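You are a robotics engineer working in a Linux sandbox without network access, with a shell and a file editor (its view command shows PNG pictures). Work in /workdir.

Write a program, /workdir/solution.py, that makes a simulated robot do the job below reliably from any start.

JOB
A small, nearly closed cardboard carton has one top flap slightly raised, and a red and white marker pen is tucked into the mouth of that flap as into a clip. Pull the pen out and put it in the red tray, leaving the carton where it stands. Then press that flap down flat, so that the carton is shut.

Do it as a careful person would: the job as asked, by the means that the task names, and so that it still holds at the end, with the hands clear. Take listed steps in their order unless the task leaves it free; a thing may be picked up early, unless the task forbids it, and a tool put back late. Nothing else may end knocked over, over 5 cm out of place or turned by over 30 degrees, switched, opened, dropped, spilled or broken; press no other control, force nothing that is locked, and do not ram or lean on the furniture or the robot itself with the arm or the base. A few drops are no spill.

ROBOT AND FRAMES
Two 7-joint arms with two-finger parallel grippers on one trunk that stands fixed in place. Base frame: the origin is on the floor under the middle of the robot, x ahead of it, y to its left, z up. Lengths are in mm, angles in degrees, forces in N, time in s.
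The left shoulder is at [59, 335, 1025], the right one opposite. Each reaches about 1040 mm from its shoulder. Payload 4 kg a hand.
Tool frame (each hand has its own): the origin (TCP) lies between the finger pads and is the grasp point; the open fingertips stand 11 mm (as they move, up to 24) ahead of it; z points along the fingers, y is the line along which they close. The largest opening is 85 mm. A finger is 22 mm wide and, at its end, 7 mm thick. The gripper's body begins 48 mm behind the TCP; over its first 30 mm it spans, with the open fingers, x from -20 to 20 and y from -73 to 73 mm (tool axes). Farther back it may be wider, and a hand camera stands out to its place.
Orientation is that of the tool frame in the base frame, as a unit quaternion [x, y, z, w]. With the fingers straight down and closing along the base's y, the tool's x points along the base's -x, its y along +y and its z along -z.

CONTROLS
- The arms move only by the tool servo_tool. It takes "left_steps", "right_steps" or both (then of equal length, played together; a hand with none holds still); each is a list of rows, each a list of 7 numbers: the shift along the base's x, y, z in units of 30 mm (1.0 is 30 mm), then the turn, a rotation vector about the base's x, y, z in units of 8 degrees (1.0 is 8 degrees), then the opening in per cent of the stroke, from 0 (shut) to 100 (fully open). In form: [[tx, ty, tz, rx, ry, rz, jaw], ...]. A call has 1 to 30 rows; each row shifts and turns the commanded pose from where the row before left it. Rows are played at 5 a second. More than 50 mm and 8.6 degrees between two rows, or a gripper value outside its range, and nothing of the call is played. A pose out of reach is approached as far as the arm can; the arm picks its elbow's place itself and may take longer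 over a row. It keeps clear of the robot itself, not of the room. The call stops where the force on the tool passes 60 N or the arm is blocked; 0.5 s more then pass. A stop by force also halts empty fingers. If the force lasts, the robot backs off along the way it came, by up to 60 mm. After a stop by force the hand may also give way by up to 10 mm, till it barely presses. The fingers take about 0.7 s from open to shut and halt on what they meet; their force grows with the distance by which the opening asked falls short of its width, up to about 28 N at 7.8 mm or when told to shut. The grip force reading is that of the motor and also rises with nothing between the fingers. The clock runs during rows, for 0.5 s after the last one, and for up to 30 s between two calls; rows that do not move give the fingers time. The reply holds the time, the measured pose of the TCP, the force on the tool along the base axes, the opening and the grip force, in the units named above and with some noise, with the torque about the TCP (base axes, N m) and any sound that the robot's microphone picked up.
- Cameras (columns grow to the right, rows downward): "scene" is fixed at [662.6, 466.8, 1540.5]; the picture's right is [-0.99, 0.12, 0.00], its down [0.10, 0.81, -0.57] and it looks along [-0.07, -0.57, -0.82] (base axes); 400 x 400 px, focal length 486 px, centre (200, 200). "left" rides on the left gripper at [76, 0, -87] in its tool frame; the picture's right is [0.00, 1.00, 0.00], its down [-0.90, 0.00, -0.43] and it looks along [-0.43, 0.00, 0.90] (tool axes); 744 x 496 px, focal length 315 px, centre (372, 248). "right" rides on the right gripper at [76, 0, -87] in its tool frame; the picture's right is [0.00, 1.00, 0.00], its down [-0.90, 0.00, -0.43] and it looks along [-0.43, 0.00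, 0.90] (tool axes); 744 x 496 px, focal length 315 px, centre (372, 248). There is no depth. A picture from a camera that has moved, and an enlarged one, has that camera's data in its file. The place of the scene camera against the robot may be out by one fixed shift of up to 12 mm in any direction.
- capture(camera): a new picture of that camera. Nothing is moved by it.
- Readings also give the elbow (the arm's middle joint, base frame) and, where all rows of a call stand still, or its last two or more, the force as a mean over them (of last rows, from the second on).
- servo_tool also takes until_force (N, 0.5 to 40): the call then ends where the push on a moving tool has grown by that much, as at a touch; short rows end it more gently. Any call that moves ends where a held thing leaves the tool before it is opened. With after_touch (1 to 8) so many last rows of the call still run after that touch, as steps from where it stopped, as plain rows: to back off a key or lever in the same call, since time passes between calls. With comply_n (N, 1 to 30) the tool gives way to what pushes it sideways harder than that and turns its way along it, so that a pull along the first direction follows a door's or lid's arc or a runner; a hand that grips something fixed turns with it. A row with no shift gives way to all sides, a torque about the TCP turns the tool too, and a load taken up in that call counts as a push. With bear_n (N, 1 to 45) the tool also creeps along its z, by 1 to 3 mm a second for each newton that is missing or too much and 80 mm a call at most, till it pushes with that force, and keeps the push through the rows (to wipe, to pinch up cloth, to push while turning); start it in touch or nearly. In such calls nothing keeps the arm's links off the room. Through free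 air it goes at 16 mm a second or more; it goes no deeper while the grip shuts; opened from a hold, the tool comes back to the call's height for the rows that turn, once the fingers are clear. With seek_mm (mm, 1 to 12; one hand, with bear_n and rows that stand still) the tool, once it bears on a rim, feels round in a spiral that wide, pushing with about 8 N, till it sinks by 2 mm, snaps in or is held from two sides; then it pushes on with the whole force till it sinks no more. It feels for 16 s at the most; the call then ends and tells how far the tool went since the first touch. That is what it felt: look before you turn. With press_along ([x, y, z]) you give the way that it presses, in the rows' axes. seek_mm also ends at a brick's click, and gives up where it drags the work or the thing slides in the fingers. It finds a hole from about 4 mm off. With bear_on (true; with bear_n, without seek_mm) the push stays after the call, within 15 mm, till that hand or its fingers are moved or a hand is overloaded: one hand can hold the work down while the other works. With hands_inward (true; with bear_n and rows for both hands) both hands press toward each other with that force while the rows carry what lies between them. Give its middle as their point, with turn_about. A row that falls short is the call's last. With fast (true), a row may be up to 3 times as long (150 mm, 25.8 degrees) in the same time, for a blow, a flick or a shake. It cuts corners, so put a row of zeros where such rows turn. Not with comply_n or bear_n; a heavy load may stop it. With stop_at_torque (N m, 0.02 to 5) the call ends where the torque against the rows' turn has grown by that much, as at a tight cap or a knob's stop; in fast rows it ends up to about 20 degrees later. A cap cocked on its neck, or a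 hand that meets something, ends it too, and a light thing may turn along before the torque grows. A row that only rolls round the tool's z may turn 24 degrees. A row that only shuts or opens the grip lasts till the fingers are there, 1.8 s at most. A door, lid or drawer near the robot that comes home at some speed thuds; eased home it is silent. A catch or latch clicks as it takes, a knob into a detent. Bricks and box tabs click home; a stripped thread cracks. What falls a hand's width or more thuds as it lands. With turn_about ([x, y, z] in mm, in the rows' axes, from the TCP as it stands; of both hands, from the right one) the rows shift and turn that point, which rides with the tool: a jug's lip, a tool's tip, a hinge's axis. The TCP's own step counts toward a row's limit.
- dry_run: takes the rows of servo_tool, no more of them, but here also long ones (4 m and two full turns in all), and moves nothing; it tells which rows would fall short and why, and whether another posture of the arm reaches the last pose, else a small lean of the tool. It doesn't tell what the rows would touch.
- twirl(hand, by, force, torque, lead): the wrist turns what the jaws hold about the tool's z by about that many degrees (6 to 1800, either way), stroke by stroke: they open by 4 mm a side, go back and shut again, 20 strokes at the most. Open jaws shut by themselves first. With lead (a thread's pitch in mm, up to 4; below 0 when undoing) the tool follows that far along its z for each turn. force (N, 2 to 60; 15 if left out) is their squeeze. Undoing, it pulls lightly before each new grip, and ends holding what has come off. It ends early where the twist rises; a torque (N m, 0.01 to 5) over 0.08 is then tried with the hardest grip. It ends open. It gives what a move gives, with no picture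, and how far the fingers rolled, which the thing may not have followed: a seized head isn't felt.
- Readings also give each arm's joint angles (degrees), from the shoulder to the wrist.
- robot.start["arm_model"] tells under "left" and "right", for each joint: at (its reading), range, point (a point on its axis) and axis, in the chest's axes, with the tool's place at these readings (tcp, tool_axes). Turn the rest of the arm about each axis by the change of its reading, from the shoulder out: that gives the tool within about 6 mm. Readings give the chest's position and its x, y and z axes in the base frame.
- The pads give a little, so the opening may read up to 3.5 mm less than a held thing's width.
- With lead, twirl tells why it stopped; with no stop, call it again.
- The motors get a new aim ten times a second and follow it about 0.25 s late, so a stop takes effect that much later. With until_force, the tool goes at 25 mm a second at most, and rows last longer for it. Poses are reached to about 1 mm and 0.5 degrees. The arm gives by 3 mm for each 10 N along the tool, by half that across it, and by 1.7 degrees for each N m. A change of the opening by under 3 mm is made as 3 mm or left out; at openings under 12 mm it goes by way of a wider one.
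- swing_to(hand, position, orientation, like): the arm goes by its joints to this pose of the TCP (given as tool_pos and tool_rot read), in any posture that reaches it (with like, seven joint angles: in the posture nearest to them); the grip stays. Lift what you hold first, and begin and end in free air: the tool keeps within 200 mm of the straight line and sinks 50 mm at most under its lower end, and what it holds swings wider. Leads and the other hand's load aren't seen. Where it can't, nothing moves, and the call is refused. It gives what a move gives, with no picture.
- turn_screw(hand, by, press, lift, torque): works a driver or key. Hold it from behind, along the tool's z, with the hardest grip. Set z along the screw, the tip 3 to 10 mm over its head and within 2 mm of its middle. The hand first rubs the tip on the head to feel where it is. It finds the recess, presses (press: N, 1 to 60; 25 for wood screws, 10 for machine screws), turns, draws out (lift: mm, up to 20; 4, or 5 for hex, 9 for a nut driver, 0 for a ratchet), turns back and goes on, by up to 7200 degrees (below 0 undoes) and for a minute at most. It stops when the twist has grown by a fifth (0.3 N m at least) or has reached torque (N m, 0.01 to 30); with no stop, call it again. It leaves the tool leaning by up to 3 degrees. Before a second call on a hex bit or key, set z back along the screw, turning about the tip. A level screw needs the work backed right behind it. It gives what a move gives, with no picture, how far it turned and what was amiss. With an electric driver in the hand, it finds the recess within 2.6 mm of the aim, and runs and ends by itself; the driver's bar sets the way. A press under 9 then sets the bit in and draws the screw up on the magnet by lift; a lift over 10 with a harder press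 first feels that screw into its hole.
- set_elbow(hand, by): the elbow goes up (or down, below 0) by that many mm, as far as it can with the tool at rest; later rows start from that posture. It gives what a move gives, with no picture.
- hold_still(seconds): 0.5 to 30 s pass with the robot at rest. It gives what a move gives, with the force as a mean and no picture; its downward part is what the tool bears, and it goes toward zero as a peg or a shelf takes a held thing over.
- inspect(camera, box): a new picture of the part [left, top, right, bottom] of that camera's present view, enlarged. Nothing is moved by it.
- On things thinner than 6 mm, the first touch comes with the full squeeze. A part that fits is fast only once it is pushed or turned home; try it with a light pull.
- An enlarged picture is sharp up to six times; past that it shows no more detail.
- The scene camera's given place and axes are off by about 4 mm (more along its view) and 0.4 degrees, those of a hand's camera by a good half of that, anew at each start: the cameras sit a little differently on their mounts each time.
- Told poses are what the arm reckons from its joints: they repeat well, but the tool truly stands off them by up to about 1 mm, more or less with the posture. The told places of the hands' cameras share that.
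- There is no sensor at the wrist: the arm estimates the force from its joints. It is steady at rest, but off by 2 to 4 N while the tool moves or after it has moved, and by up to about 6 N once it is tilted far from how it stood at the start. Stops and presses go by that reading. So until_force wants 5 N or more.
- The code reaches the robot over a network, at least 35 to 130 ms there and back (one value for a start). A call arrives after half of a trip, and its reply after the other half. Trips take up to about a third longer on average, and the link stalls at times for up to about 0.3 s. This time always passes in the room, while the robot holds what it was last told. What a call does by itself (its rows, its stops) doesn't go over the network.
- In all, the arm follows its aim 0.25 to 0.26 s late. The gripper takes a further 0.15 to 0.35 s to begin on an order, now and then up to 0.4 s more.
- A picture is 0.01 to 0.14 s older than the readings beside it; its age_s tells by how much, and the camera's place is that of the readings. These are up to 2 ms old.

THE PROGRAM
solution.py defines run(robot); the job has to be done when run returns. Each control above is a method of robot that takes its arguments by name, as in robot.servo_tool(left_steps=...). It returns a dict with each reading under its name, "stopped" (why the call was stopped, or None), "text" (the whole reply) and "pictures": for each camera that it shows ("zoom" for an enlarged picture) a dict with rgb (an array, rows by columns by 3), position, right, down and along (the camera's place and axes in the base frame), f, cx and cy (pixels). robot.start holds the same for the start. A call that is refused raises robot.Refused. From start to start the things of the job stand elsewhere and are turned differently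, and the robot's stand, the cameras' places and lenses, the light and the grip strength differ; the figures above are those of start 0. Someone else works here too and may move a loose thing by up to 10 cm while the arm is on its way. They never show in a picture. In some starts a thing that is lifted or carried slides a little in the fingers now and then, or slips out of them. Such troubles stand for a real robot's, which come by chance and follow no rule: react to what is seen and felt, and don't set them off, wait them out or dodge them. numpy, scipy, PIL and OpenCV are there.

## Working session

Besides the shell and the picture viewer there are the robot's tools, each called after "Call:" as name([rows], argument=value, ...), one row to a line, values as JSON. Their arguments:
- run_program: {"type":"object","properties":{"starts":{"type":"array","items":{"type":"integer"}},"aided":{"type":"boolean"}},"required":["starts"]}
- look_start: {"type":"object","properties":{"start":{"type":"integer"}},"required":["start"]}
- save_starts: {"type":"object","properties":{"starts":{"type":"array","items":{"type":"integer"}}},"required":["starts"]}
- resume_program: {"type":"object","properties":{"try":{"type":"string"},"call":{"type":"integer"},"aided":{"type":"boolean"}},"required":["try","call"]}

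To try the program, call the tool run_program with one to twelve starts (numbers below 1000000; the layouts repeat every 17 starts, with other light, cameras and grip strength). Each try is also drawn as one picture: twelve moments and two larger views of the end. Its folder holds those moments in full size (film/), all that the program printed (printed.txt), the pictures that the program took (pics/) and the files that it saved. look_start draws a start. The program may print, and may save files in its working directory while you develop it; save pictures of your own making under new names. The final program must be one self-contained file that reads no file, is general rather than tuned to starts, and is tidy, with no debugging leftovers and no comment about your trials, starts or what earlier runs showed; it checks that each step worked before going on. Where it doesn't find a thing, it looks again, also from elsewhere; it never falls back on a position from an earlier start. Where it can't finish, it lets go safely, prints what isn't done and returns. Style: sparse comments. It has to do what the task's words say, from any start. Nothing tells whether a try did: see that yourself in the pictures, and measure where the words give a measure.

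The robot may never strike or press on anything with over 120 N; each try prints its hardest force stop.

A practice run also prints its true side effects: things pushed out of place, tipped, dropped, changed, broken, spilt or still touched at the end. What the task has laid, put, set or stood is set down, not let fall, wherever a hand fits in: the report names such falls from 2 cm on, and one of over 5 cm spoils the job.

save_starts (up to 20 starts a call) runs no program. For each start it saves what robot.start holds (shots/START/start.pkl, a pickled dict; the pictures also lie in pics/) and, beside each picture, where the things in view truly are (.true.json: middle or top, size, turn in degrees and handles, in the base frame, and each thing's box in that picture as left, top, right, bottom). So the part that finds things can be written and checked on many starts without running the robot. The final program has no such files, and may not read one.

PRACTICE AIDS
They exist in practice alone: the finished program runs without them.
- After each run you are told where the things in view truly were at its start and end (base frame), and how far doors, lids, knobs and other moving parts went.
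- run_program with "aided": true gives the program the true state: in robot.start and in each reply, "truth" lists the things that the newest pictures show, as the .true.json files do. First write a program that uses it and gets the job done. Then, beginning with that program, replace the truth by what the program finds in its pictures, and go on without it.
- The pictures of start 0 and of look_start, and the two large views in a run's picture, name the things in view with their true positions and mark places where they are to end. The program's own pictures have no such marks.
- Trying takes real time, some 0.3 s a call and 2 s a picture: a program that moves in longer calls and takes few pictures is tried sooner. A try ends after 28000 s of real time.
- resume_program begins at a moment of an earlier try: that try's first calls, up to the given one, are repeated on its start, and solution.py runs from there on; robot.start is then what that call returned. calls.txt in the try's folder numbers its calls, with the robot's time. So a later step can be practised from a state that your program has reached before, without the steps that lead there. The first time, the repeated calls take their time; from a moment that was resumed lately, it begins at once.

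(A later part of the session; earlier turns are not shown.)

View /workdir/hover_all.png

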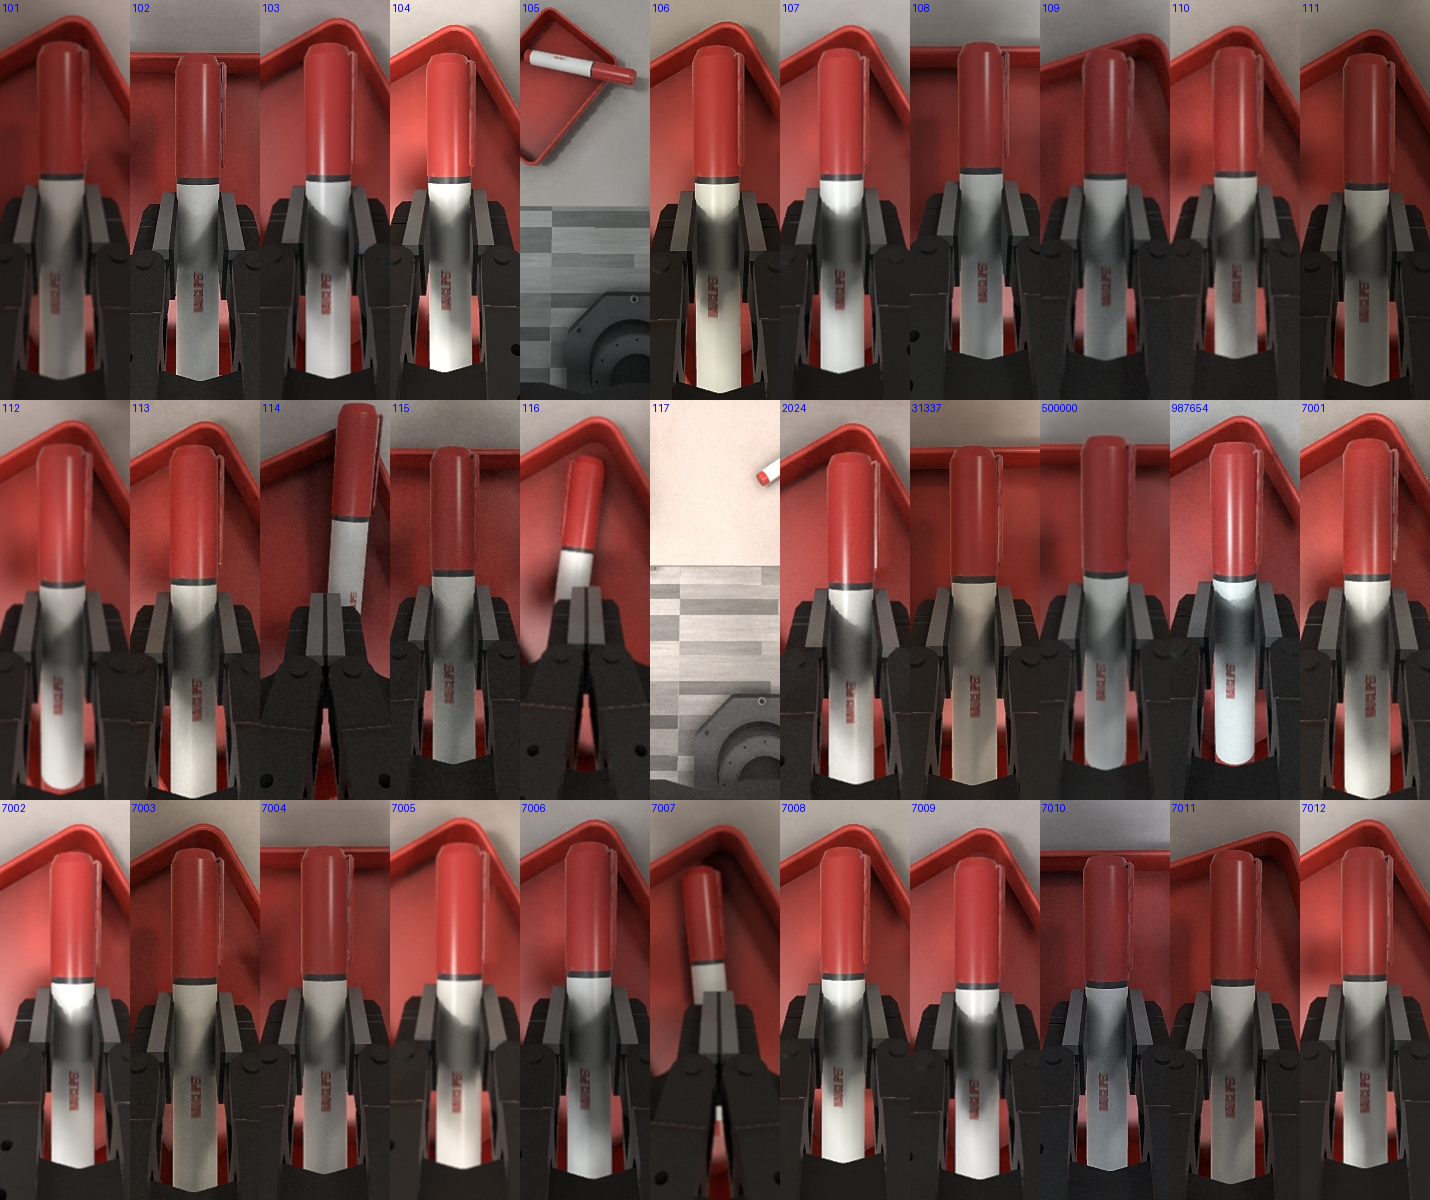

